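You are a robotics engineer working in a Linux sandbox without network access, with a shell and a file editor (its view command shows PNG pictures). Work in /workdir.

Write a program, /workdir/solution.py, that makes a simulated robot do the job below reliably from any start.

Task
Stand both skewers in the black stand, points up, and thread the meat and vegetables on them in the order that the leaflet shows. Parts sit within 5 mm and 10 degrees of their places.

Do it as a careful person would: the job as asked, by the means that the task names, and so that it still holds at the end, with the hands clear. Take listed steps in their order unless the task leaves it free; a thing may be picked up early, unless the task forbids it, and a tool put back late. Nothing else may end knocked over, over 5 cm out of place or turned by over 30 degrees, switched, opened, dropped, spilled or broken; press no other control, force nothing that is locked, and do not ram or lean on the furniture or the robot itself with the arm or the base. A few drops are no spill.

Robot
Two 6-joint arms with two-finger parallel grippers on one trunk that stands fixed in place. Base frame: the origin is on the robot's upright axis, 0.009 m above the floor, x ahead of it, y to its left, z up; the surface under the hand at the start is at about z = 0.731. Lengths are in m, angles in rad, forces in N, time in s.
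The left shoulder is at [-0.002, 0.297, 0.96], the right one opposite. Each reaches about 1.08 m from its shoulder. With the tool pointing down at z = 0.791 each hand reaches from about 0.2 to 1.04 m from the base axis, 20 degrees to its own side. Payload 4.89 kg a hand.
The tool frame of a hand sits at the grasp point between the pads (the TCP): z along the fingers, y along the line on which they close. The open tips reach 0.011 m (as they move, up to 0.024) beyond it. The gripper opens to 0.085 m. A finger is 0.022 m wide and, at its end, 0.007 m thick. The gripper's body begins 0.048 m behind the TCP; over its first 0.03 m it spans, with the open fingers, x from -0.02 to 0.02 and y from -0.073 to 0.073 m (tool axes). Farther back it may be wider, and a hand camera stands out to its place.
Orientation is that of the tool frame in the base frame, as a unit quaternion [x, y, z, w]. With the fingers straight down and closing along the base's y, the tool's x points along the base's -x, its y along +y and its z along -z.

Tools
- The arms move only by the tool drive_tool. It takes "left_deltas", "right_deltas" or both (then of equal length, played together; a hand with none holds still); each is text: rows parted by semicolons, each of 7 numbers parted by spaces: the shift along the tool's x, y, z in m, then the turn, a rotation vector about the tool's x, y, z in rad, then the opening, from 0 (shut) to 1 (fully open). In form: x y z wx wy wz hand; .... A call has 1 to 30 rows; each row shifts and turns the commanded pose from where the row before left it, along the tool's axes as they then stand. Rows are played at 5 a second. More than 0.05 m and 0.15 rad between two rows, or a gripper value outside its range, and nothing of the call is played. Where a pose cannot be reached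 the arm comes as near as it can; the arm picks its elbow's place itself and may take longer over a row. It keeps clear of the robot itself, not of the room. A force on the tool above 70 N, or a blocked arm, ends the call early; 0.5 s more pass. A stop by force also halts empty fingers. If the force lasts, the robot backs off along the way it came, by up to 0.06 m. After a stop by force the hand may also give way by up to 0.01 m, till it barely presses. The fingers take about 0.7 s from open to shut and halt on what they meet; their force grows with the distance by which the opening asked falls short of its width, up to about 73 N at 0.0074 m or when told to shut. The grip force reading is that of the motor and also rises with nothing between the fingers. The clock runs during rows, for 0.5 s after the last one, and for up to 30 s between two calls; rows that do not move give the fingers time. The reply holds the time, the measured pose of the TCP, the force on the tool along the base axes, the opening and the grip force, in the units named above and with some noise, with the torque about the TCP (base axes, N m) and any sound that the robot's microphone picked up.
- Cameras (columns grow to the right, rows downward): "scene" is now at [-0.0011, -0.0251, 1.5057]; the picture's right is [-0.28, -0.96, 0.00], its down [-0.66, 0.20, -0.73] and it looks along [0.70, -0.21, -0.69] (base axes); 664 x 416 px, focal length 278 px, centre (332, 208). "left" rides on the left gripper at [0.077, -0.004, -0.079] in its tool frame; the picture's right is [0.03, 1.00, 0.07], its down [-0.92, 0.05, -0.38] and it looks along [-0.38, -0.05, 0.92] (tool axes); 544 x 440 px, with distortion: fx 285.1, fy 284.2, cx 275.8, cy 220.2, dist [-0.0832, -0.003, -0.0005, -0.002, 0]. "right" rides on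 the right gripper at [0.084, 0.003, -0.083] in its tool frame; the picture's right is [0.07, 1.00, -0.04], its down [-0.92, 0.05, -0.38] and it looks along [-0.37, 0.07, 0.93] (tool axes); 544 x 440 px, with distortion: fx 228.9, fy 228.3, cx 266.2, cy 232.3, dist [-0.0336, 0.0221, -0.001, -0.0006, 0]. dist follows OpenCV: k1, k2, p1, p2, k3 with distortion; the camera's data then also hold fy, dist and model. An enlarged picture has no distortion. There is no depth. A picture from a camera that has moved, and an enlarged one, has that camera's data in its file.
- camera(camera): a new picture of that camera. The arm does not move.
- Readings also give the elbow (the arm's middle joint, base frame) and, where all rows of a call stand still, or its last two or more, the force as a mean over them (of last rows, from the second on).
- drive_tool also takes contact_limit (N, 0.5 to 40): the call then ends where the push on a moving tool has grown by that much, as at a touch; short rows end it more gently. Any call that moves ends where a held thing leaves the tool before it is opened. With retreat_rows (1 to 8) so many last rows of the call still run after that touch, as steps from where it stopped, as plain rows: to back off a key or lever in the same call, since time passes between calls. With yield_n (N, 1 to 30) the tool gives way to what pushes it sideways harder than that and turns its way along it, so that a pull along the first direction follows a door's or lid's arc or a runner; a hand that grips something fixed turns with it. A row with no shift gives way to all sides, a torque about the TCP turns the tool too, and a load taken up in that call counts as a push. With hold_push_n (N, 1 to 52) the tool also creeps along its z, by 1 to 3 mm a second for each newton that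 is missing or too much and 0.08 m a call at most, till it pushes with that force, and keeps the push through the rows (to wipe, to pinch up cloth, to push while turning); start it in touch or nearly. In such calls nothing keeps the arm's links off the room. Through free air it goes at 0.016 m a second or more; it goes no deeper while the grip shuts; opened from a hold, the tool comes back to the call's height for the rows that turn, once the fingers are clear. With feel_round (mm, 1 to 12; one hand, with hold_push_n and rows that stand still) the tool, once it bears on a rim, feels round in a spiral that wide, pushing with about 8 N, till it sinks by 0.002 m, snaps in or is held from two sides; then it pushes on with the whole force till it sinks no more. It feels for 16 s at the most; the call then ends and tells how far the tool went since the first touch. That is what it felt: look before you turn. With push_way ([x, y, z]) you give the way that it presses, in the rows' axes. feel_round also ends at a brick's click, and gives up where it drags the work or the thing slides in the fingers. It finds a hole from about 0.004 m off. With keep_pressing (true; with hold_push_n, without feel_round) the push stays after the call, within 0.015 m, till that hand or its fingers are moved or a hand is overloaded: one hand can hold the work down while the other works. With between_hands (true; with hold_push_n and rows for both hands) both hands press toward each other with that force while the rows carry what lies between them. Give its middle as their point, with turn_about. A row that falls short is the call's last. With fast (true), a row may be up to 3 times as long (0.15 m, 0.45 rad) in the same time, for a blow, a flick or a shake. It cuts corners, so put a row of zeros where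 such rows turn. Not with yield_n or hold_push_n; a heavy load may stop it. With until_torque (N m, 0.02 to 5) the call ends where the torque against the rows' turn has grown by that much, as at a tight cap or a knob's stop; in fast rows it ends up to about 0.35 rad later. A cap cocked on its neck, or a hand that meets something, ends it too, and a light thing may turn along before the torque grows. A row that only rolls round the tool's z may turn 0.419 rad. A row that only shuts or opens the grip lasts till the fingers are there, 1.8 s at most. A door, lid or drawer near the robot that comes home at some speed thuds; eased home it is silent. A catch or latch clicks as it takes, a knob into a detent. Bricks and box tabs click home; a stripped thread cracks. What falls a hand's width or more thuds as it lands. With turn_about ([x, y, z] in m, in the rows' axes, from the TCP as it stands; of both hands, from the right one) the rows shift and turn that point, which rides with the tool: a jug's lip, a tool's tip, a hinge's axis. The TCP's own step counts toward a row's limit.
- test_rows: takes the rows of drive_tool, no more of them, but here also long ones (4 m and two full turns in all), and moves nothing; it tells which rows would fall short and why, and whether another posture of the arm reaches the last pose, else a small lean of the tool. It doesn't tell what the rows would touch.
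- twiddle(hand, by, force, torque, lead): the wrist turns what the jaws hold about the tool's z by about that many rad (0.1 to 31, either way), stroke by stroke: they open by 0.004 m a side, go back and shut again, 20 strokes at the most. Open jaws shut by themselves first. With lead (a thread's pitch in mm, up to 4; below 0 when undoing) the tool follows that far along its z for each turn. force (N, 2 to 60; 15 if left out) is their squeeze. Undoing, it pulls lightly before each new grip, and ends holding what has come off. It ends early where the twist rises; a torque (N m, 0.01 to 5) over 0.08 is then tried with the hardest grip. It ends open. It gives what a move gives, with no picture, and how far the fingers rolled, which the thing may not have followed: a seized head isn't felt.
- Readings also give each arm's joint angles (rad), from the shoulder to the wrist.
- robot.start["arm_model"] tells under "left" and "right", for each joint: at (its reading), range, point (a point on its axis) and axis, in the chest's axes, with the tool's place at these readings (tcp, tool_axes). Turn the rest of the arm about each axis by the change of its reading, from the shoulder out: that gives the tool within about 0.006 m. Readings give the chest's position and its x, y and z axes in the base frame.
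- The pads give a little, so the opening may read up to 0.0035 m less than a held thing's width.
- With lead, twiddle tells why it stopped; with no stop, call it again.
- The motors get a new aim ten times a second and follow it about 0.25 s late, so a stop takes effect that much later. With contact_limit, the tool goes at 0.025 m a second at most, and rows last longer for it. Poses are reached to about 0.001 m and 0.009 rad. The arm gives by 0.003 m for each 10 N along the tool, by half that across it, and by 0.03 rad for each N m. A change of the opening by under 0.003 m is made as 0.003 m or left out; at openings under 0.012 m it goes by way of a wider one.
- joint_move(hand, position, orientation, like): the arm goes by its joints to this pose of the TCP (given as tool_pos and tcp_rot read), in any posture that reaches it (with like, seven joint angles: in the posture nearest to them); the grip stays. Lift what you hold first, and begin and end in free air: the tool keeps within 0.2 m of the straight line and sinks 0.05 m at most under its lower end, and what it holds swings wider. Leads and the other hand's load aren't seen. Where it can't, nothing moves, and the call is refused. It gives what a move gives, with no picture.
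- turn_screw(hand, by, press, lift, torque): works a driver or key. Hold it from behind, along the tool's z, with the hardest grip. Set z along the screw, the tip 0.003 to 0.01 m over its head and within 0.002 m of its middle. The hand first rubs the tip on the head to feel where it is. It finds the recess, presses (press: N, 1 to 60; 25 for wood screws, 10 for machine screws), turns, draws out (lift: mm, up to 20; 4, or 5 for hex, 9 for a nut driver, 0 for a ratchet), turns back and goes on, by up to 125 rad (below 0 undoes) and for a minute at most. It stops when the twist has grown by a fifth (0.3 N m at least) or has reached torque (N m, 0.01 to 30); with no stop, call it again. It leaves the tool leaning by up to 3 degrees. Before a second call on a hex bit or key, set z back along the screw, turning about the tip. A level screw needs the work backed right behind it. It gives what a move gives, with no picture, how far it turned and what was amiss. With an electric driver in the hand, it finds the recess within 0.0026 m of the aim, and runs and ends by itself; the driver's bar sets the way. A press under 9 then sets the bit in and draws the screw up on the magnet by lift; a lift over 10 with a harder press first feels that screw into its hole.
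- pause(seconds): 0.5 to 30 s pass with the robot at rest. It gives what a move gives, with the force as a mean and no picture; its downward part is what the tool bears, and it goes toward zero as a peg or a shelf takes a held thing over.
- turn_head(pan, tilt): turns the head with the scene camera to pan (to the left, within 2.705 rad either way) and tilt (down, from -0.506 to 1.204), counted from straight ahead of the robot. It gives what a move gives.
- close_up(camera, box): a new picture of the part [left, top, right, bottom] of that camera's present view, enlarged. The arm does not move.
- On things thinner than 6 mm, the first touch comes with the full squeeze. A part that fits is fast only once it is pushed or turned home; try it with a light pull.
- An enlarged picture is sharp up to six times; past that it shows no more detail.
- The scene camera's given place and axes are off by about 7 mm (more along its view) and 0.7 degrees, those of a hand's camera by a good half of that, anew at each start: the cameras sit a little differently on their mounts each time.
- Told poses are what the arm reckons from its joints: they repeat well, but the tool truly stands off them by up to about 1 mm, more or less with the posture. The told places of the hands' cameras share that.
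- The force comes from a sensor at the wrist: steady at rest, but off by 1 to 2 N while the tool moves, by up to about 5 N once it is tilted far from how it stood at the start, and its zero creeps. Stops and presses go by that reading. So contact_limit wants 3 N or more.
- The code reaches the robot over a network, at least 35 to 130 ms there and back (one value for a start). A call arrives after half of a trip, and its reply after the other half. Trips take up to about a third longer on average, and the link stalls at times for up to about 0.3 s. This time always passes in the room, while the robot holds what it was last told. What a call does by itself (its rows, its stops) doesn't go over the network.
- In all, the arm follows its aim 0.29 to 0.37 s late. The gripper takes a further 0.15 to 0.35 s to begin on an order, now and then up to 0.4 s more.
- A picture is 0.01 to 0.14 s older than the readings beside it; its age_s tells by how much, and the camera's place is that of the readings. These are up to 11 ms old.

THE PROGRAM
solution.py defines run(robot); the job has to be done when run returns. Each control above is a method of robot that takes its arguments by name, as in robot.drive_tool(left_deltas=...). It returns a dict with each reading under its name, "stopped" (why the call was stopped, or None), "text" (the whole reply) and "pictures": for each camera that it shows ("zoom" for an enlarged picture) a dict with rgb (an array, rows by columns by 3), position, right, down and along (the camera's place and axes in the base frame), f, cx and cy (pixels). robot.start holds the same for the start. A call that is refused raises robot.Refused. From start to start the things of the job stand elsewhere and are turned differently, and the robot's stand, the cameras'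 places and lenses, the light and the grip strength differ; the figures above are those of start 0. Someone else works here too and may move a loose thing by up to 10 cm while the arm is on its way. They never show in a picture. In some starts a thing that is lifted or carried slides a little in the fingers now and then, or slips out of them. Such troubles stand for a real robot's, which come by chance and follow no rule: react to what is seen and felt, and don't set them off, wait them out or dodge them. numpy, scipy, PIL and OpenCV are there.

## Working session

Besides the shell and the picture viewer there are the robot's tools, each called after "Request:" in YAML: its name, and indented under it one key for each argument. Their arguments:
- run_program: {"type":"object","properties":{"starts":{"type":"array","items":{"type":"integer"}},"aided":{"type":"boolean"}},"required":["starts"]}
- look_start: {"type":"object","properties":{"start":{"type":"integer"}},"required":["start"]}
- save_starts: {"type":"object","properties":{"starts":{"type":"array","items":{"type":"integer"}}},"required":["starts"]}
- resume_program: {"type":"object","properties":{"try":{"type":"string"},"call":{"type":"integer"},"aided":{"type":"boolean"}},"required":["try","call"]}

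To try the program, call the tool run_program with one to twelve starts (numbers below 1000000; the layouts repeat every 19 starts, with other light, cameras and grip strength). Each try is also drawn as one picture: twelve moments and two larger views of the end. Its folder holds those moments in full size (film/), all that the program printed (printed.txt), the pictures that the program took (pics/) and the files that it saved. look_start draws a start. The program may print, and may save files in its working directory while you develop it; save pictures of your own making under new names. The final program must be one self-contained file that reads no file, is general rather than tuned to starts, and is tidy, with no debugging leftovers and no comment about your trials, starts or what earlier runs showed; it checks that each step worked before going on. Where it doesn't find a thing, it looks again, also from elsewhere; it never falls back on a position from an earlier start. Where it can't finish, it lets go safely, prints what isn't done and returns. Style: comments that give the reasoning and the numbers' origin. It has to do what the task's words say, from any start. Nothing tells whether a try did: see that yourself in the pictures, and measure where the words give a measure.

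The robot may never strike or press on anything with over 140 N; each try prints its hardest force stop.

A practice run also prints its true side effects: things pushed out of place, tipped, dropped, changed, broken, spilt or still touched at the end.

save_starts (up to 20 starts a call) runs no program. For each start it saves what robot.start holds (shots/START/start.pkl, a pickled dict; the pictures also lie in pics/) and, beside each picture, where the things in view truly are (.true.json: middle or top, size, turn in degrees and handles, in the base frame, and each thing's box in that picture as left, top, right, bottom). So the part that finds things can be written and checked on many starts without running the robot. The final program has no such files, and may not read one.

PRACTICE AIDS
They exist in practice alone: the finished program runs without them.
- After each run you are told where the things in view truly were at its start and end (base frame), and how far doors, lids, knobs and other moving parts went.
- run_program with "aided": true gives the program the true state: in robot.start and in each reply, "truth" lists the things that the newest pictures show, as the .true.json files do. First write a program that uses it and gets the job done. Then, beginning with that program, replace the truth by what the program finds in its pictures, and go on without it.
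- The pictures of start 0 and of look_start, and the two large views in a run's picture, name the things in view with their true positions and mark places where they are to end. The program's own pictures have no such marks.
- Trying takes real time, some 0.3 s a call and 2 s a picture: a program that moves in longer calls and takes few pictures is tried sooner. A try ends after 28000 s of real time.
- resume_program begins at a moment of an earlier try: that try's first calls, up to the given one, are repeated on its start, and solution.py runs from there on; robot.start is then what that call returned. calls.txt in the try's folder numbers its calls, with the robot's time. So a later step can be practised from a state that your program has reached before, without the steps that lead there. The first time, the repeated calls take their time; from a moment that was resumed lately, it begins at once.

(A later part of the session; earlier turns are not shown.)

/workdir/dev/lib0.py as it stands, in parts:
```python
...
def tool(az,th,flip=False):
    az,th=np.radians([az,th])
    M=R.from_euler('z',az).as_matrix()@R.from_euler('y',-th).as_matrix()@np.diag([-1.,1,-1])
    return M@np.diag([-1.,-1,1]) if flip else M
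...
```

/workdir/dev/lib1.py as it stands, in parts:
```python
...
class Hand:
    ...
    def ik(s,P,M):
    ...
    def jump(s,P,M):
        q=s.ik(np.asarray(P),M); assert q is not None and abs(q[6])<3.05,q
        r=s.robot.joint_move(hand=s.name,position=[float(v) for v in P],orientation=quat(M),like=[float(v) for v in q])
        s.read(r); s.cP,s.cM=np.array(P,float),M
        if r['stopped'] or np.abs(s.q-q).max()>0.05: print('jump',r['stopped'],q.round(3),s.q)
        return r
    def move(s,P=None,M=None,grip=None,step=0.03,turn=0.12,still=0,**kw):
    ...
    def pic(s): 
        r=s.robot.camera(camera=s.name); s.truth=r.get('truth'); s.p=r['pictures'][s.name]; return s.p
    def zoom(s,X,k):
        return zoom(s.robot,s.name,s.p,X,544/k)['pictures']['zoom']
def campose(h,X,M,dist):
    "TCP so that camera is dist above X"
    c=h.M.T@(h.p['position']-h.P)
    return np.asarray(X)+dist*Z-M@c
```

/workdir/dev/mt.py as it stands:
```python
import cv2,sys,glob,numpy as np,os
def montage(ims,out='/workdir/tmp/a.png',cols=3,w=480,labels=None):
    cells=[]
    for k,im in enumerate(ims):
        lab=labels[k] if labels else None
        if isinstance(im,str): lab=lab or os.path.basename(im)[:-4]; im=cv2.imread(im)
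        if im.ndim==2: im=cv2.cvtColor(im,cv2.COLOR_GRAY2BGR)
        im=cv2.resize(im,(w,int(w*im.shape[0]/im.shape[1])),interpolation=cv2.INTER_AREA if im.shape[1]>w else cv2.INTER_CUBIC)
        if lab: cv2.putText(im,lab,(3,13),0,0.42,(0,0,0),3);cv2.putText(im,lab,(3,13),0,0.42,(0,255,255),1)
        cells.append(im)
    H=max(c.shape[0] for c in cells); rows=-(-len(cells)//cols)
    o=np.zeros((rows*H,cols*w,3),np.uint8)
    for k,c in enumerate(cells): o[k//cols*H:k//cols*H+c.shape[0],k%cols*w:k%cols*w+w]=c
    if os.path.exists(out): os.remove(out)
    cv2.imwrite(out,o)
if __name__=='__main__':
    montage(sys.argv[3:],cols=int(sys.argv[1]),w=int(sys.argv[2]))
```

Request:
resume_program:
  try: "008_start0"
  call: 17
  aided: true

```text
start 0: the program ran to its end; ended at 98 s after 45 calls; force stops 0; side effects: none; picture: runs/009_start0/film.png
truly, at the start (base frame, m): skewer stand middle [0.874, -0.188, 0.749], turned -102.0 degrees; steel skewer middle [0.685, -0.169, 0.758], turned 172.0 degrees; steel skewer middle [0.748, -0.177, 0.758], turned -176.0 degrees; red onion round middle [0.916, -0.496, 0.739], turned 24.0 degrees; lamb cube middle [0.781, 0.137, 0.745], turned -162.0 degrees; green pepper chunk middle [0.722, -0.564, 0.751], turned -19.0 degrees; lamb cube middle [0.681, -0.01, 0.745], turned 63.0 degrees; small tomato middle [0.927, -0.652, 0.747], turned -102.0 degrees; aubergine round middle [0.695, -0.513, 0.754], turned -8.0 degrees; kofte ball middle [0.828, -0.004, 0.753], turned 148.0 degrees; aubergine round middle [0.757, -0.352, 0.754], turned 172.0 degrees; kofte ball middle [0.932, -0.028, 0.749], turned -121.0 degrees; small tomato middle [0.919, -0.581, 0.747], turned 91.0 degrees; vegetable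 board middle [0.765, -0.457, 0.736], turned -99.0 degrees; skewer rest middle [0.719, -0.152, 0.746], turned -103.0 degrees
truly, at the end (base frame, m): skewer stand middle [0.873, -0.188, 0.749], turned -102.0 degrees; steel skewer middle [0.885, -0.135, 0.853], turned 15.0 degrees; steel skewer middle [0.748, -0.177, 0.758], turned -176.0 degrees; red onion round middle [0.885, -0.135, 0.81], turned 39.0 degrees; lamb cube middle [0.781, 0.137, 0.745], turned -162.0 degrees; green pepper chunk middle [0.722, -0.564, 0.751], turned -19.0 degrees; lamb cube middle [0.681, -0.01, 0.745], turned 63.0 degrees; small tomato middle [0.927, -0.652, 0.747], turned -102.0 degrees; aubergine round middle [0.695, -0.513, 0.754], turned -8.0 degrees; kofte ball middle [0.828, -0.004, 0.753], turned 148.0 degrees; aubergine round middle [0.757, -0.352, 0.754], turned 172.0 degrees; kofte ball middle [0.932, -0.028, 0.749], turned -121.0 degrees; small tomato middle [0.919, -0.581, 0.747], turned 91.0 degrees; skewer rest middle [0.719, -0.152, 0.746], turned -103.0 degrees; meat board middle [0.906, 0.083, 0.736], turned -92.0 degrees; kebab leaflet middle [1.121, 0.089, 0.864], turned -96.0 degrees
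-0.4918  0.7562] err [ 0.  -0.1  0.2] F [-0.1  0.   0.3] T [-0.04  0.01  0.1 ] w 0.0441 gf 0.0
w37.5 t 67.5 P [ 0.9072 -0.4918  0.7562] err [ 0.  -0.1  0.2] F [-0.1  0.   0.3] T [-0.04  0.02  0.09] w 0.0378 gf 4.2
G [-0.01262773  0.0001293   0.02388815]
lift t 70.8 P [ 0.9069 -0.4915  1.0258] err [-0.3  0.2 -0.2] F [-0.2  0.4  0.3] T [-0.06  0.02  0.01] w 0.0378 gf 3.8
at t 74.7 P [ 0.8761 -0.1334  1.0101] err [ 0.7 -0.2 -0.1] F [-0.8 -0.2  0.2] T [-0.03 -0.07  0.08] w 0.0378 gf 3.7
[ 0.276  0.724  0.     1.323  2.848  1.908 -2.834]
down 0.015 t 77.8 P [ 0.8762 -0.1335  0.9756] err [ 0.8 -0.3  0.4] F [-0.6  0.   0.1] T [-0.04 -0.04  0.09] w 0.0378 gf 4.1
[]
down 0.030 t 79.7 P [ 0.8762 -0.1335  0.96  ] err [ 0.8 -0.3 -0.2] F [-0.8 -0.4  0.5] T [ 0.01 -0.02  0.15] w 0.0378 gf 3.9
[]
down 0.060 t 82.6 P [ 0.8758 -0.1335  0.9301] err [ 0.4 -0.3 -0.1] F [-0.9  0.   0.3] T [-0.02 -0.05  0.1 ] w 0.0378 gf 4.4
[]
down 0.100 t 86.0 P [ 0.8759 -0.1333  0.8896] err [ 0.5 -0.1 -0.6] F [-0.6 -0.2  0.8] T [0.   0.02 0.12] w 0.0378 gf 4.0
[]
down 0.140 t 89.5 P [ 0.8758 -0.1332  0.8494] err [ 0.4 -0.  -0.8] F [-1.   0.1  0.5] T [-0.05 -0.04  0.09] w 0.0378 gf 3.9
[]
stopped: stopped in row 10 (right hand): the force on the tool changed by as much as was asked; the commanded pose now lies on the row's line, as far along as the tool got
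down 0.175 t 92.2 P [ 0.8754 -0.1331  0.8271] err [0. 0. 0.] F [-0.5 -0.2  1.1] T [-0.02 -0.01  0.12] w 0.0378 gf 3.9
["stopped in row 10 (right hand): the force on the tool changed by as much as was asked; the commanded pose now lies on the row's line, as far along as the tool got"]
rest t 93.6 P [ 0.8754 -0.1332  0.8271] err [ 0.  -0.1  0. ] F [-0.3 -0.3  0.6] T [-0.02  0.    0.12] w 0.0378 gf 4.3
[-2.64119040e-05 -1.93765844e-05 -1.63102307e-01]
open t 95.6 P [ 0.8754 -0.1332  0.8271] err [ 0.  -0.1  0. ] F [-0.5 -0.4  0.5] T [-0.02 -0.01  0.13] w 0.0558 gf 0.1
[{'name': 'skewer stand', 'centre': [0.873, -0.188, 0.749], 'size': [0.22, 0.11, 0.036], 'yaw': -102.0, 'tilt': 0, 'foot_top_z': [0.731, 0.767]}, {'name': 'steel skewer', 'centre': [0.885, -0.135, 0.853], 'size': [0.033, 0.033, 0.224], 'yaw': 15.0, 'tilt': 0, 'foot_top_z': [0.741, 0.965]}, {'name': 'steel skewer', 'centre': [0.748, -0.177, 0.758], 'size': [0.033, 0.033, 0.224], 'yaw': -176.0, 'tilt': 90, 'foot_top_z': [0.741, 0.775]}, {'name': 'red onion round', 'centre': [0.885, -0.135, 0.81], 'size': [0.039, 0.038, 0.016], 'yaw': 39.0, 'tilt': 0, 'foot_top_z': [0.802, 0.818]}]
```

```bash
cd /workdir/runs/009_start0/; head -22 printed.txt | cut -c1-260; cd pics; ls *.png | tr '\n' ' '; python3 ../../../dev/mt.py 3 500 $(ls *.png | tail -12 | sed -n '2p;4,11p')
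```

```text
pushed t 28.4 P [ 0.8735 -0.1372  0.8327] err [-0.1  0.   4. ] F [-2.9 -1.  12.4] T [-0.04  0.03  0.08] w 0.0047 gf 70.0
[]
pull t 31.0 P [ 0.8738 -0.1372  0.8327] err [ 0.2  0.  -2. ] F [-0.7 -0.7  4. ] T [ 0.01 -0.08  0.1 ] w 0.0047 gf 69.8
[]
pull t 33.2 P [ 0.8734 -0.1373  0.8357] err [-0.2 -0.1 -3. ] F [-1.4 -0.4 -0.2] T [-0.07 -0.08  0.04] w 0.0047 gf 70.5
[]
stopped: stopped in row 9 (right hand): the force on the tool changed by as much as was asked; the commanded pose now lies on the row's line, as far along as the tool got
again t 35.5 P [ 0.8736 -0.1372  0.8328] err [0. 0. 0.] F [-0.8 -1.1  1. ] T [ 0.06 -0.12  0.13] w 0.0047 gf 70.3
["stopped in row 9 (right hand): the force on the tool changed by as much as was asked; the commanded pose now lies on the row's line, as far along as the tool got"] dict_keys(['stopped', 'text', 'time_s', 'left_tool_pos', 'left_tcp_rot', 'left_contact_force',
open t 37.8 P [ 0.8736 -0.1372  0.8328] err [0. 0. 0.] F [-0.8 -1.   0.5] T [ 0.03 -0.07  0.13] w 0.0339 gf 0.2
[{'name': 'skewer stand', 'centre': [0.873, -0.188, 0.749], 'size': [0.22, 0.11, 0.036], 'yaw': -102.0, 'tilt': 0, 'foot_top_z': [0.731, 0.767]}, {'name': 'steel skewer', 'centre': [0.885, -0.135, 0.853], 'size': [0.033, 0.033, 0.224], 'yaw': 15.0, 'tilt': 0, 
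over t 46.5 P [ 0.9073 -0.4921  0.7668] err [ 0.3 -0.3  0.2] F [-0.2 -0.3  0.1] T [-0.02 -0.02  0.12] w 0.0562 gf 0.0
stopped: stopped in row 19 (right hand): the force on the tool changed by as much as was asked; the commanded pose now lies on the row's line, as far along as the tool got
touch t 50.8 P [ 0.9072 -0.4917  0.753 ] err [0. 0. 0.] F [-0.4 -0.2  0.9] T [ 0.   -0.03  0.14] w 0.0562 gf 0.6
["stopped in row 19 (right hand): the force on the tool changed by as much as was asked; the commanded pose now lies on the row's line, as far along as the tool got"] [ 2.12659899e-04  9.73276687e-05 -3.56962583e-03]
up t 52.1 P [ 0.9072 -0.4919  0.7561] err [ 0.  -0.2  0.1] F [-0.1 -0.1  0.1] T [-0.03  0.    0.1 ] w 0.0562 gf 0.1
w42.0 t 54.1 P [ 0.9072 -0.4919  0.7561] err [ 0.  -0.2  0.1] F [-0.2 -0.2  0.2] T [-0.02 -0.01  0.12] w 0.0421 gf 0.0
w38.5 t 55.7 P [ 0.9072 -0.4919  0.7561] err [ 0.  -0.2  0.1] F [-0.1 -0.1  0.4] T [-0.02  0.01  0.11] w 0.0386 gf 0.1
w44.0 t 57.8 P [ 0.9072 -0.4919  0.7561] err [ 0.  -0.2  0.1] F [0.  0.  0.4] T [-0.03  0.03  0.1 ] w 0.0441 gf 0.1
w37.5 t 59.8 P [ 0.9072 -0.4919  0.7561] err [ 0.  -0.2  0.1] F [0.  0.  0.4] T [-0.03  0.02  0.1 ] w 0.0382 gf 1.7
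w44.0 t 61.8 P [ 0.9072 -0.4919  0.7561] err [ 0.  -0.2  0.1] F [ 0.  -0.1  0.4] T [-0.02  0.03  0.1 ] w 0.0441 gf 0.0
w36.5 t 63.8 P [ 0.9072 -0.4918  0.7562] err [ 0.  -0.1  0.2] F [-0.1  0.1  0.5] T [-0.04  0.    0.1 ] w 0.0378 gf 6.8
023_scene.png 033_right.png 050_right.png 051_zoom.png 054_right.png 056_right.png 057_zoom.png 058_zoom.png 062_right.png 063_zoom.png 068_right.png 069_zoom.png 074_right.png 078_right.png 
```

View /workdir/tmp/a.png

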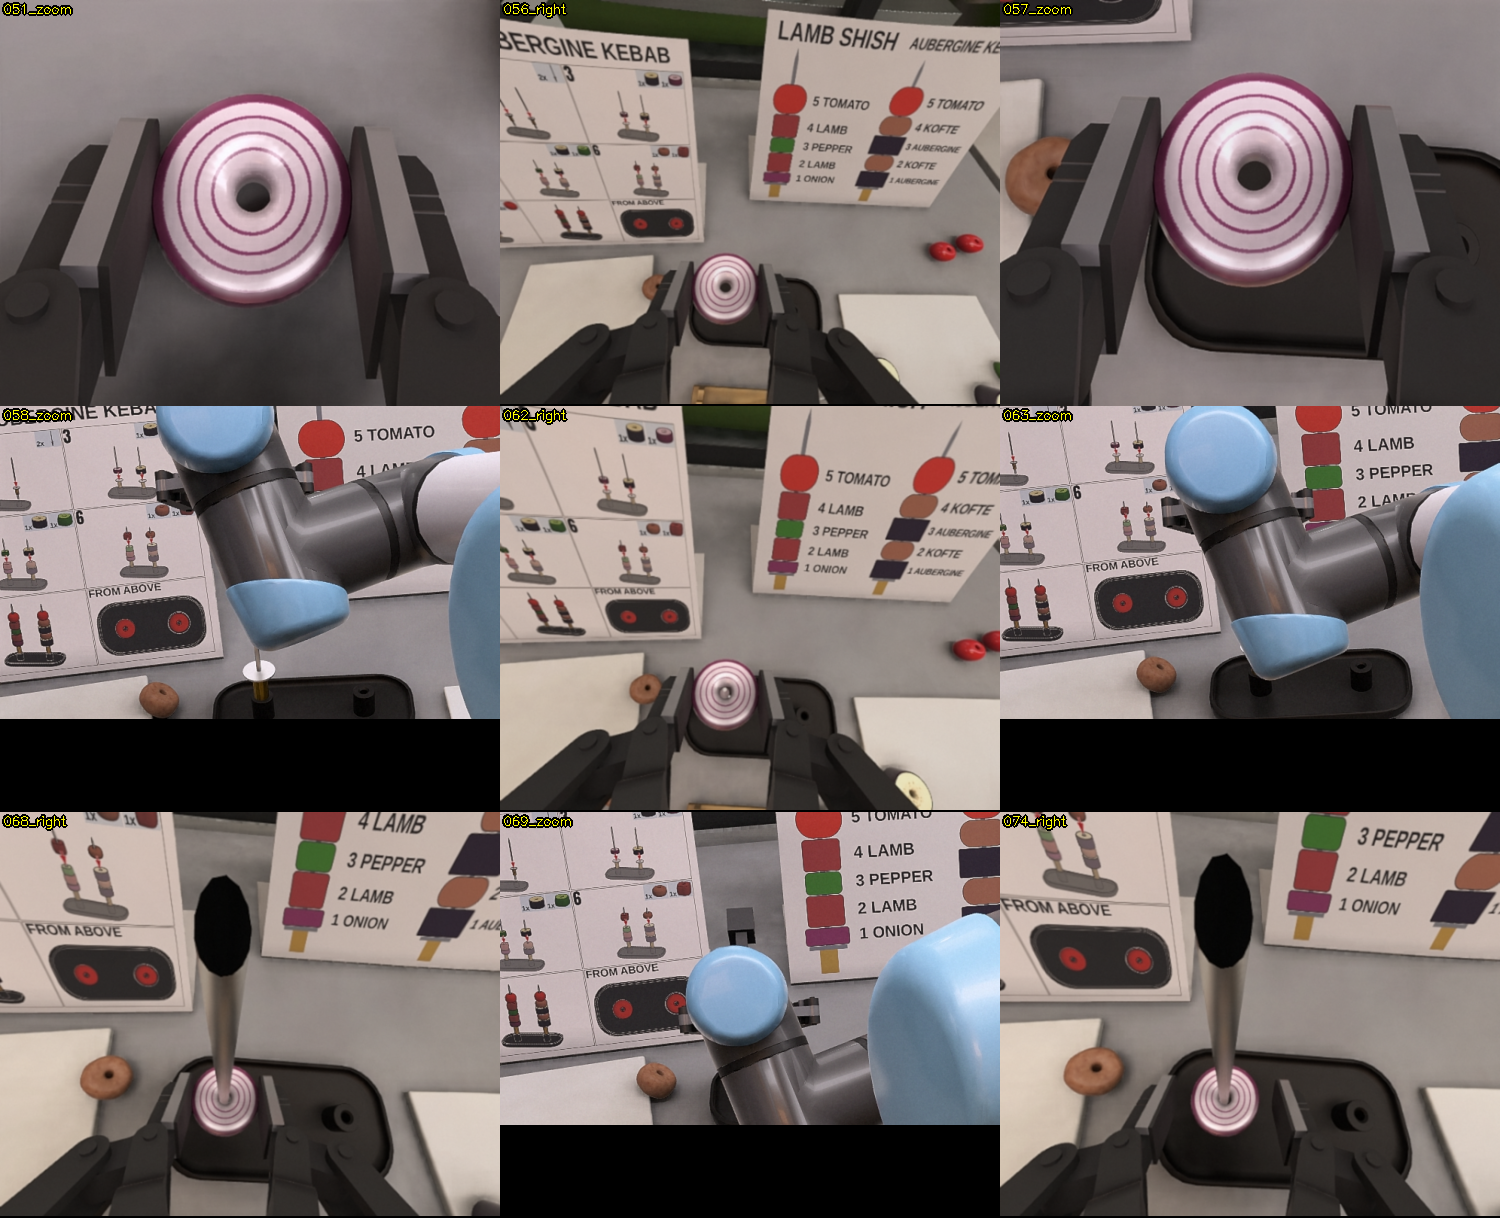

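```bash
cd /workdir; cat > solution.py <<'E'
import sys; sys.path.insert(0,'/workdir/dev')
from lib1 import *
def dv(a): a=np.radians(a); return np.array([np.cos(a),np.sin(a),0])
def extra(r): return [l for l in r['text'].split('\n') if not l.startswith(('left','right','chest','head','time'))]
def run(robot):
    L,Rt=Hand(robot,'left'),Hand(robot,'right')
    def test(h,name,X,az,w0):
        M=tool(az,49,True); P0=np.array([-0.009,0,0.021]); X=np.array(X); P=X+0.005*Z-M@P0
        h.jump(P+0.15*Z,M); h.move(P+0.05*Z,grip=(w0+14)/85,still=2); h.pic(); h.zoom(X+0.02*Z,4); h.move(P,still=2)
        s=''
        for d in (1,0,-1,-2,-3,-4,-6):
            r=h.move(grip=(w0+d)/85,still=3); s+=' %.1f:%.1f/%.1f'%(w0+d,h.width*1000,h.gf)+str(extra(r) or '')
            if d==-1: h.pic(); h.zoom(X+0.02*Z,3)
            h.move(grip=(w0+5)/85,still=1)
        r=h.move(grip=0,still=5); s+=' shut:%.1f/%.1f'%(h.width*1000,h.gf)+str(extra(r) or '')
        print(name,s)
        h.move(grip=(w0+14)/85,still=3); h.move(P+0.05*Z); h.zoom(X+0.02*Z,4); h.move(P+0.15*Z)
    L.jump([0.5,0.5,1.05],tool(0,0))
    test(Rt,'onion',[0.916,-0.496,0.731],-25,38)
    test(Rt,'tomato',[0.919,-0.581,0.731],-45,36)
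    test(Rt,'pepper',[0.722,-0.564,0.741],-70,32)
    test(Rt,'aub',[0.757,-0.352,0.741],-25,45)
    Rt.jump([0.5,-0.6,1.05],tool(0,0))
    test(L,'lamb',[0.781,0.137,0.731],18,33)
    test(L,'kofte',[0.828,-0.004,0.741],-45,40)
E
```

```text
(no output)
```

Request:
run_program:
  starts: [0]
  aided: true

```text
start 0: the program ran to its end; ended at 221 s after 158 calls; force stops 0; side effects: st pepper1 broken; st kofte2 broken; st tomato1 broken; picture: runs/010_start0/film.png
truly, at the start (base frame, m): skewer stand middle [0.874, -0.188, 0.749], turned -102.0 degrees; steel skewer middle [0.685, -0.169, 0.758], turned 172.0 degrees; steel skewer middle [0.748, -0.177, 0.758], turned -176.0 degrees; red onion round middle [0.916, -0.496, 0.739], turned 24.0 degrees; lamb cube middle [0.781, 0.137, 0.745], turned -162.0 degrees; green pepper chunk middle [0.722, -0.564, 0.751], turned -19.0 degrees; lamb cube middle [0.681, -0.01, 0.745], turned 63.0 degrees; small tomato middle [0.927, -0.652, 0.747], turned -102.0 degrees; aubergine round middle [0.695, -0.513, 0.754], turned -8.0 degrees; kofte ball middle [0.828, -0.004, 0.753], turned 148.0 degrees; aubergine round middle [0.757, -0.352, 0.754], turned 172.0 degrees; kofte ball middle [0.932, -0.028, 0.749], turned -121.0 degrees; small tomato middle [0.919, -0.581, 0.747], turned 91.0 degrees; vegetable board middle [0.765, -0.457, 0.736], turned -99.0 degrees; skewer rest middle [0.719, -0.152, 0.746], turned -103.0 degrees
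truly, at the end (base frame, m): skewer stand middle [0.874, -0.188, 0.749], turned -102.0 degrees; steel skewer middle [0.685, -0.169, 0.758], turned 172.0 degrees; steel skewer middle [0.748, -0.177, 0.758], turned -176.0 degrees; red onion round middle [0.917, -0.496, 0.739], turned 24.0 degrees; lamb cube middle [0.782, 0.137, 0.745], turned -162.0 degrees; green pepper chunk middle [0.721, -0.565, 0.751], turned -18.0 degrees; lamb cube middle [0.681, -0.01, 0.745], turned 63.0 degrees; small tomato middle [0.927, -0.652, 0.747], turned -102.0 degrees; aubergine round middle [0.695, -0.513, 0.754], turned -8.0 degrees; kofte ball middle [0.829, -0.005, 0.753], turned 147.0 degrees; aubergine round middle [0.758, -0.352, 0.754], turned 171.0 degrees; kofte ball middle [0.932, -0.028, 0.749], turned -122.0 degrees; small tomato middle [0.919, -0.582, 0.747], turned 88.0 degrees; meat board middle [0.906, 0.083, 0.736], turned -92.0 degrees; skewer rest middle [0.719, -0.152, 0.746], turned -103.0 degrees; kebab leaflet middle [1.121, 0.089, 0.864], turned -96.0 degrees
stopped: stopped in row 4 (right hand): the held thing left the tool; the commanded pose is now the measured one
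onion  39.0:39.4/0.0 38.0:38.2/1.0 37.0:39.4/0.1['stopped in row 4 (right hand): the held thing left the tool; the commanded pose is now the measured one'] 36.0:37.8/7.7 35.0:37.4/10.9 34.0:37.1/17.3 32.0:36.7/28.0 shut:34.7/72.7
stopped: stopped in row 4 (right hand): the held thing left the tool; the commanded pose is now the measured one
tomato  37.0:37.4/0.1 36.0:36.3/0.0 35.0:35.9/1.1 34.0:35.1/5.8 33.0:34.3/0.5['stopped in row 4 (right hand): the held thing left the tool; the commanded pose is now the measured one'] 32.0:34.3/11.7 30.0:33.9/22.2 shut:19.9/72.8
pepper  33.0:32.4/6.6 32.0:32.8/4.3 31.0:32.4/4.6 30.0:31.6/6.5 29.0:30.8/7.1 28.0:29.6/8.1 26.0:28.1/8.4 shut:15.6/72.0
aub  46.0:46.0/0.1 45.0:45.6/0.8 44.0:45.2/4.2 43.0:44.9/8.4 42.0:44.5/11.2 41.0:44.1/17.6 39.0:43.7/27.5 shut:42.5/69.1
lamb  34.0:34.3/0.0 33.0:33.1/0.3 32.0:33.1/3.4 31.0:32.8/9.1 30.0:32.4/12.6 29.0:32.4/18.1 27.0:32.0/34.5 shut:31.2/72.7
stopped: stopped in row 4 (left hand): the held thing left the tool; the commanded pose is now the measured one
kofte  41.0:41.7/0.0 40.0:40.6/0.1 39.0:40.2/0.9 38.0:39.4/5.5 37.0:39.4/6.9['stopped in row 4 (left hand): the held thing left the tool; the commanded pose is now the measured one'] 36.0:38.6/10.5 34.0:37.8/21.8 shut:29.3/72.4
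```

```bash
cd /workdir/runs/010_start0/pics; ls *zoom.png | tr '\n' ' '; python3 ../../../dev/mt.py 4 380 $(ls *zoom.png | sed -n '5,9p;11p;13,18p')
```

```text
006_zoom.png 016_zoom.png 032_zoom.png 038_zoom.png 047_zoom.png 063_zoom.png 069_zoom.png 079_zoom.png 095_zoom.png 101_zoom.png 110_zoom.png 126_zoom.png 133_zoom.png 142_zoom.png 157_zoom.png 163_zoom.png 172_zoom.png 186_zoom.png 
```

View /workdir/tmp/a.png

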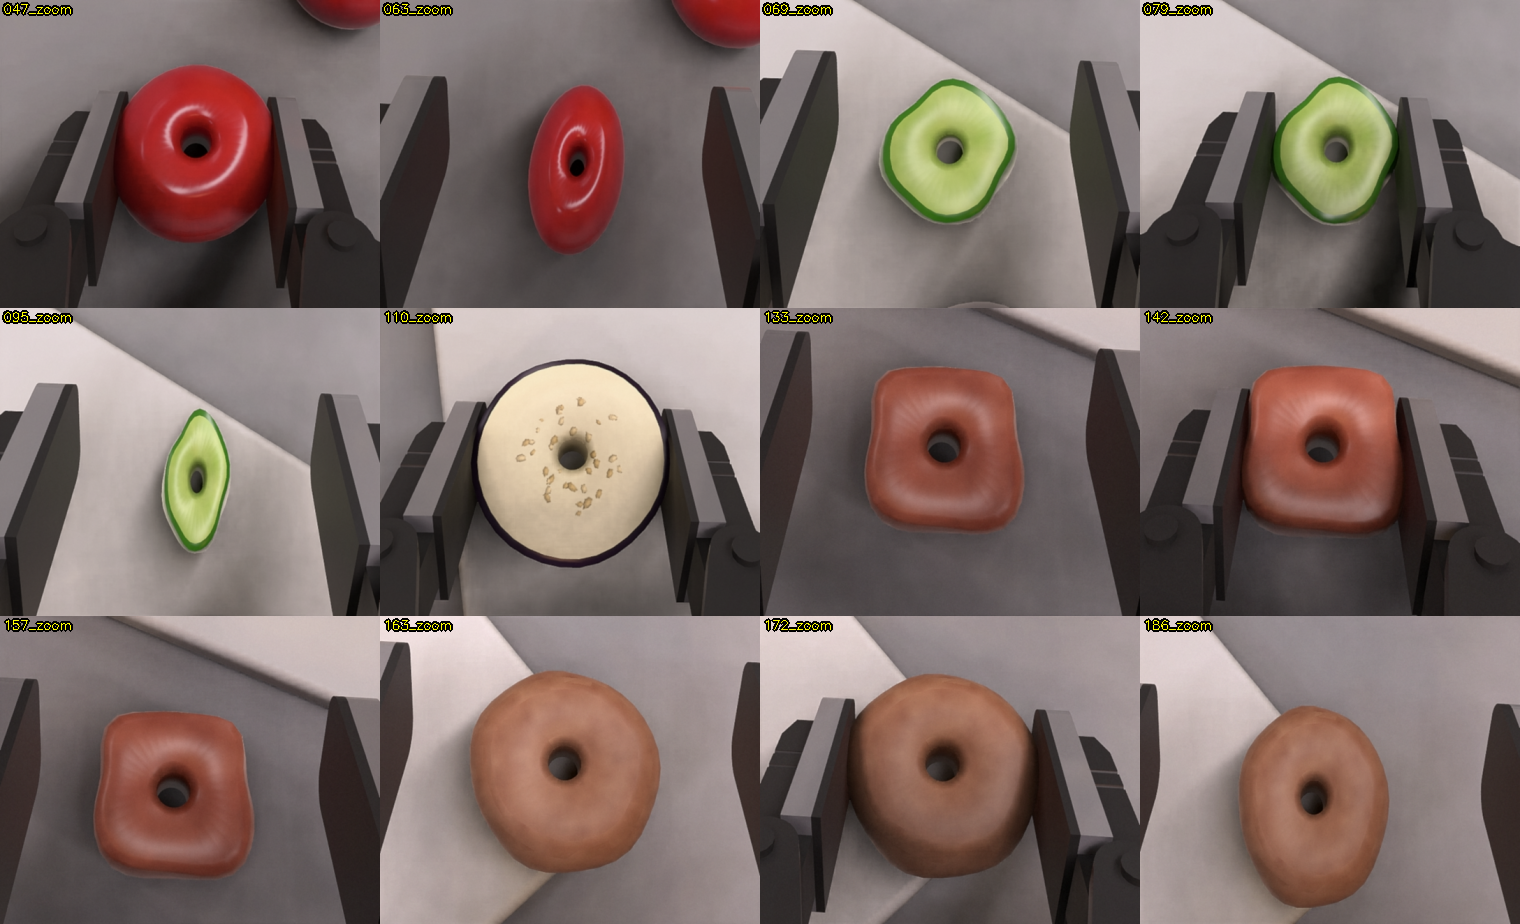

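```bash
cd /workdir; df -h . | tail -1; ls -l --time-style=full-iso runs/010_start0/solution.py runs/010_start0/film.png | cut -c30-
cat > solution.py <<'E'
import sys; sys.path.insert(0,'/workdir/dev')
from lib1 import *
def run(robot):
    L,Rt=Hand(robot,'left'),Hand(robot,'right'); out={}; T={}
    def keep(k,p,h=None,**kw):
        p=dict(p); p['rgb']=cv2.imencode('.png',p['rgb'])[1]; p.update(kw)
        if h: p['P'],p['M'],p['width']=h.P,h.M,h.width
        out[k]=p
    def note(tr):
        for t in tr or []: T.setdefault((t['name'],round(t['centre'][0],2),round(t['centre'][1],2)),t)
    park={L:[0.4,0.55,1.1],Rt:[0.4,-0.72,1.1]}
    for h in (L,Rt): h.move(h.cP+max(0,1.06-h.cP[2])*Z); h.jump(park[h],tool(0,0)); h.pic()
    r=robot.camera(camera='scene'); sp=r['pictures']['scene']; keep('scene',sp); note(r['truth'])
    k=sp['f']/280
    for i,y in enumerate((0.22,-0.2,-0.62)): keep('tile%d'%i,zoom(robot,'scene',sp,[0.8,y,0.74],170*k)['pictures']['zoom'])
    keep('cards',zoom(robot,'scene',sp,[1.08,-0.15,0.84],260*k)['pictures']['zoom'])
    def feasible(h,X,dist):
        a0=np.degrees(np.arctan2(*(np.array(X)-h.base)[1::-1]))
        for d in sorted(range(-40,41,4),key=abs):
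            M=tool(a0+d*h.side*-1,49,True); P=campose(h,X,M,dist)
            qs=[h.ik(p,M) for p in (P,[P[0],P[1],1.05])]
            if all(q is not None and abs(q[6])<3.0 and q[3]>0.3 for q in qs): return P,M
    for h in (Rt,L):
        s=h.side
        for i,y in enumerate((-0.15,-0.25,-0.55) if s<0 else (0.2,0.1)):
            M=tool(0,0) @ R.from_euler('y',0).as_matrix()
            M=tool(-25 if s<0 else 10,25,True) if y>-0.4 else tool(-45,25,True)
            h.jump(campose(h,[0.74,y,0.74],M,0.47),M); h.move(still=1); keep('%s_sv%d'%(h.name,i),h.pic(),h); note(h.truth)
            keep('%s_svz%d'%(h.name,i),h.zoom([0.84,y,0.74],1.7),h)
        M=tool(0,0); h.jump([0.62,0.42*s-0.1,0.93],M)
        for w in (1,0.5):
            h.move(grip=w,still=3); h.pic(); keep('%s_fing%d'%(h.name,w*10),h.zoom(h.P+0.012*M[:,2],1.8),h)
        h.move(h.cP+0.15*Z,grip=0.7)
        things=[t for t in T.values() if t['name'].split()[-1] in('round','chunk','tomato','cube','ball') and (t['centre'][1]<-0.15)==(s<0)]
        for j,t in enumerate(things):
            X=np.array(t['centre']); f=feasible(h,X,0.21)
            if not f: continue
            P,M=f; h.jump([P[0],P[1],1.05],M); h.move(P,step=0.045,still=1); p=h.pic()
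            keep('%s_look%d'%(h.name,j),h.zoom(X,3),h,thing=t,truth=h.truth); 
            if j%3==0: keep('%s_wide%d'%(h.name,j),p,h,thing=t,truth=h.truth)
            h.move([P[0],P[1],1.05],step=0.045)
        h.jump(park[h],tool(0,0))
    out['truth']=list(T.values())
    pickle.dump(out,open('out.pkl','wb'))
E
```

```text
/dev/vda        252G  1.6G   80G   2% /
760 1970-01-01 00:00:00.000000000 +0000 runs/010_start0/film.png
387 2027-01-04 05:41:40.563329515 +0000 runs/010_start0/solution.py
```

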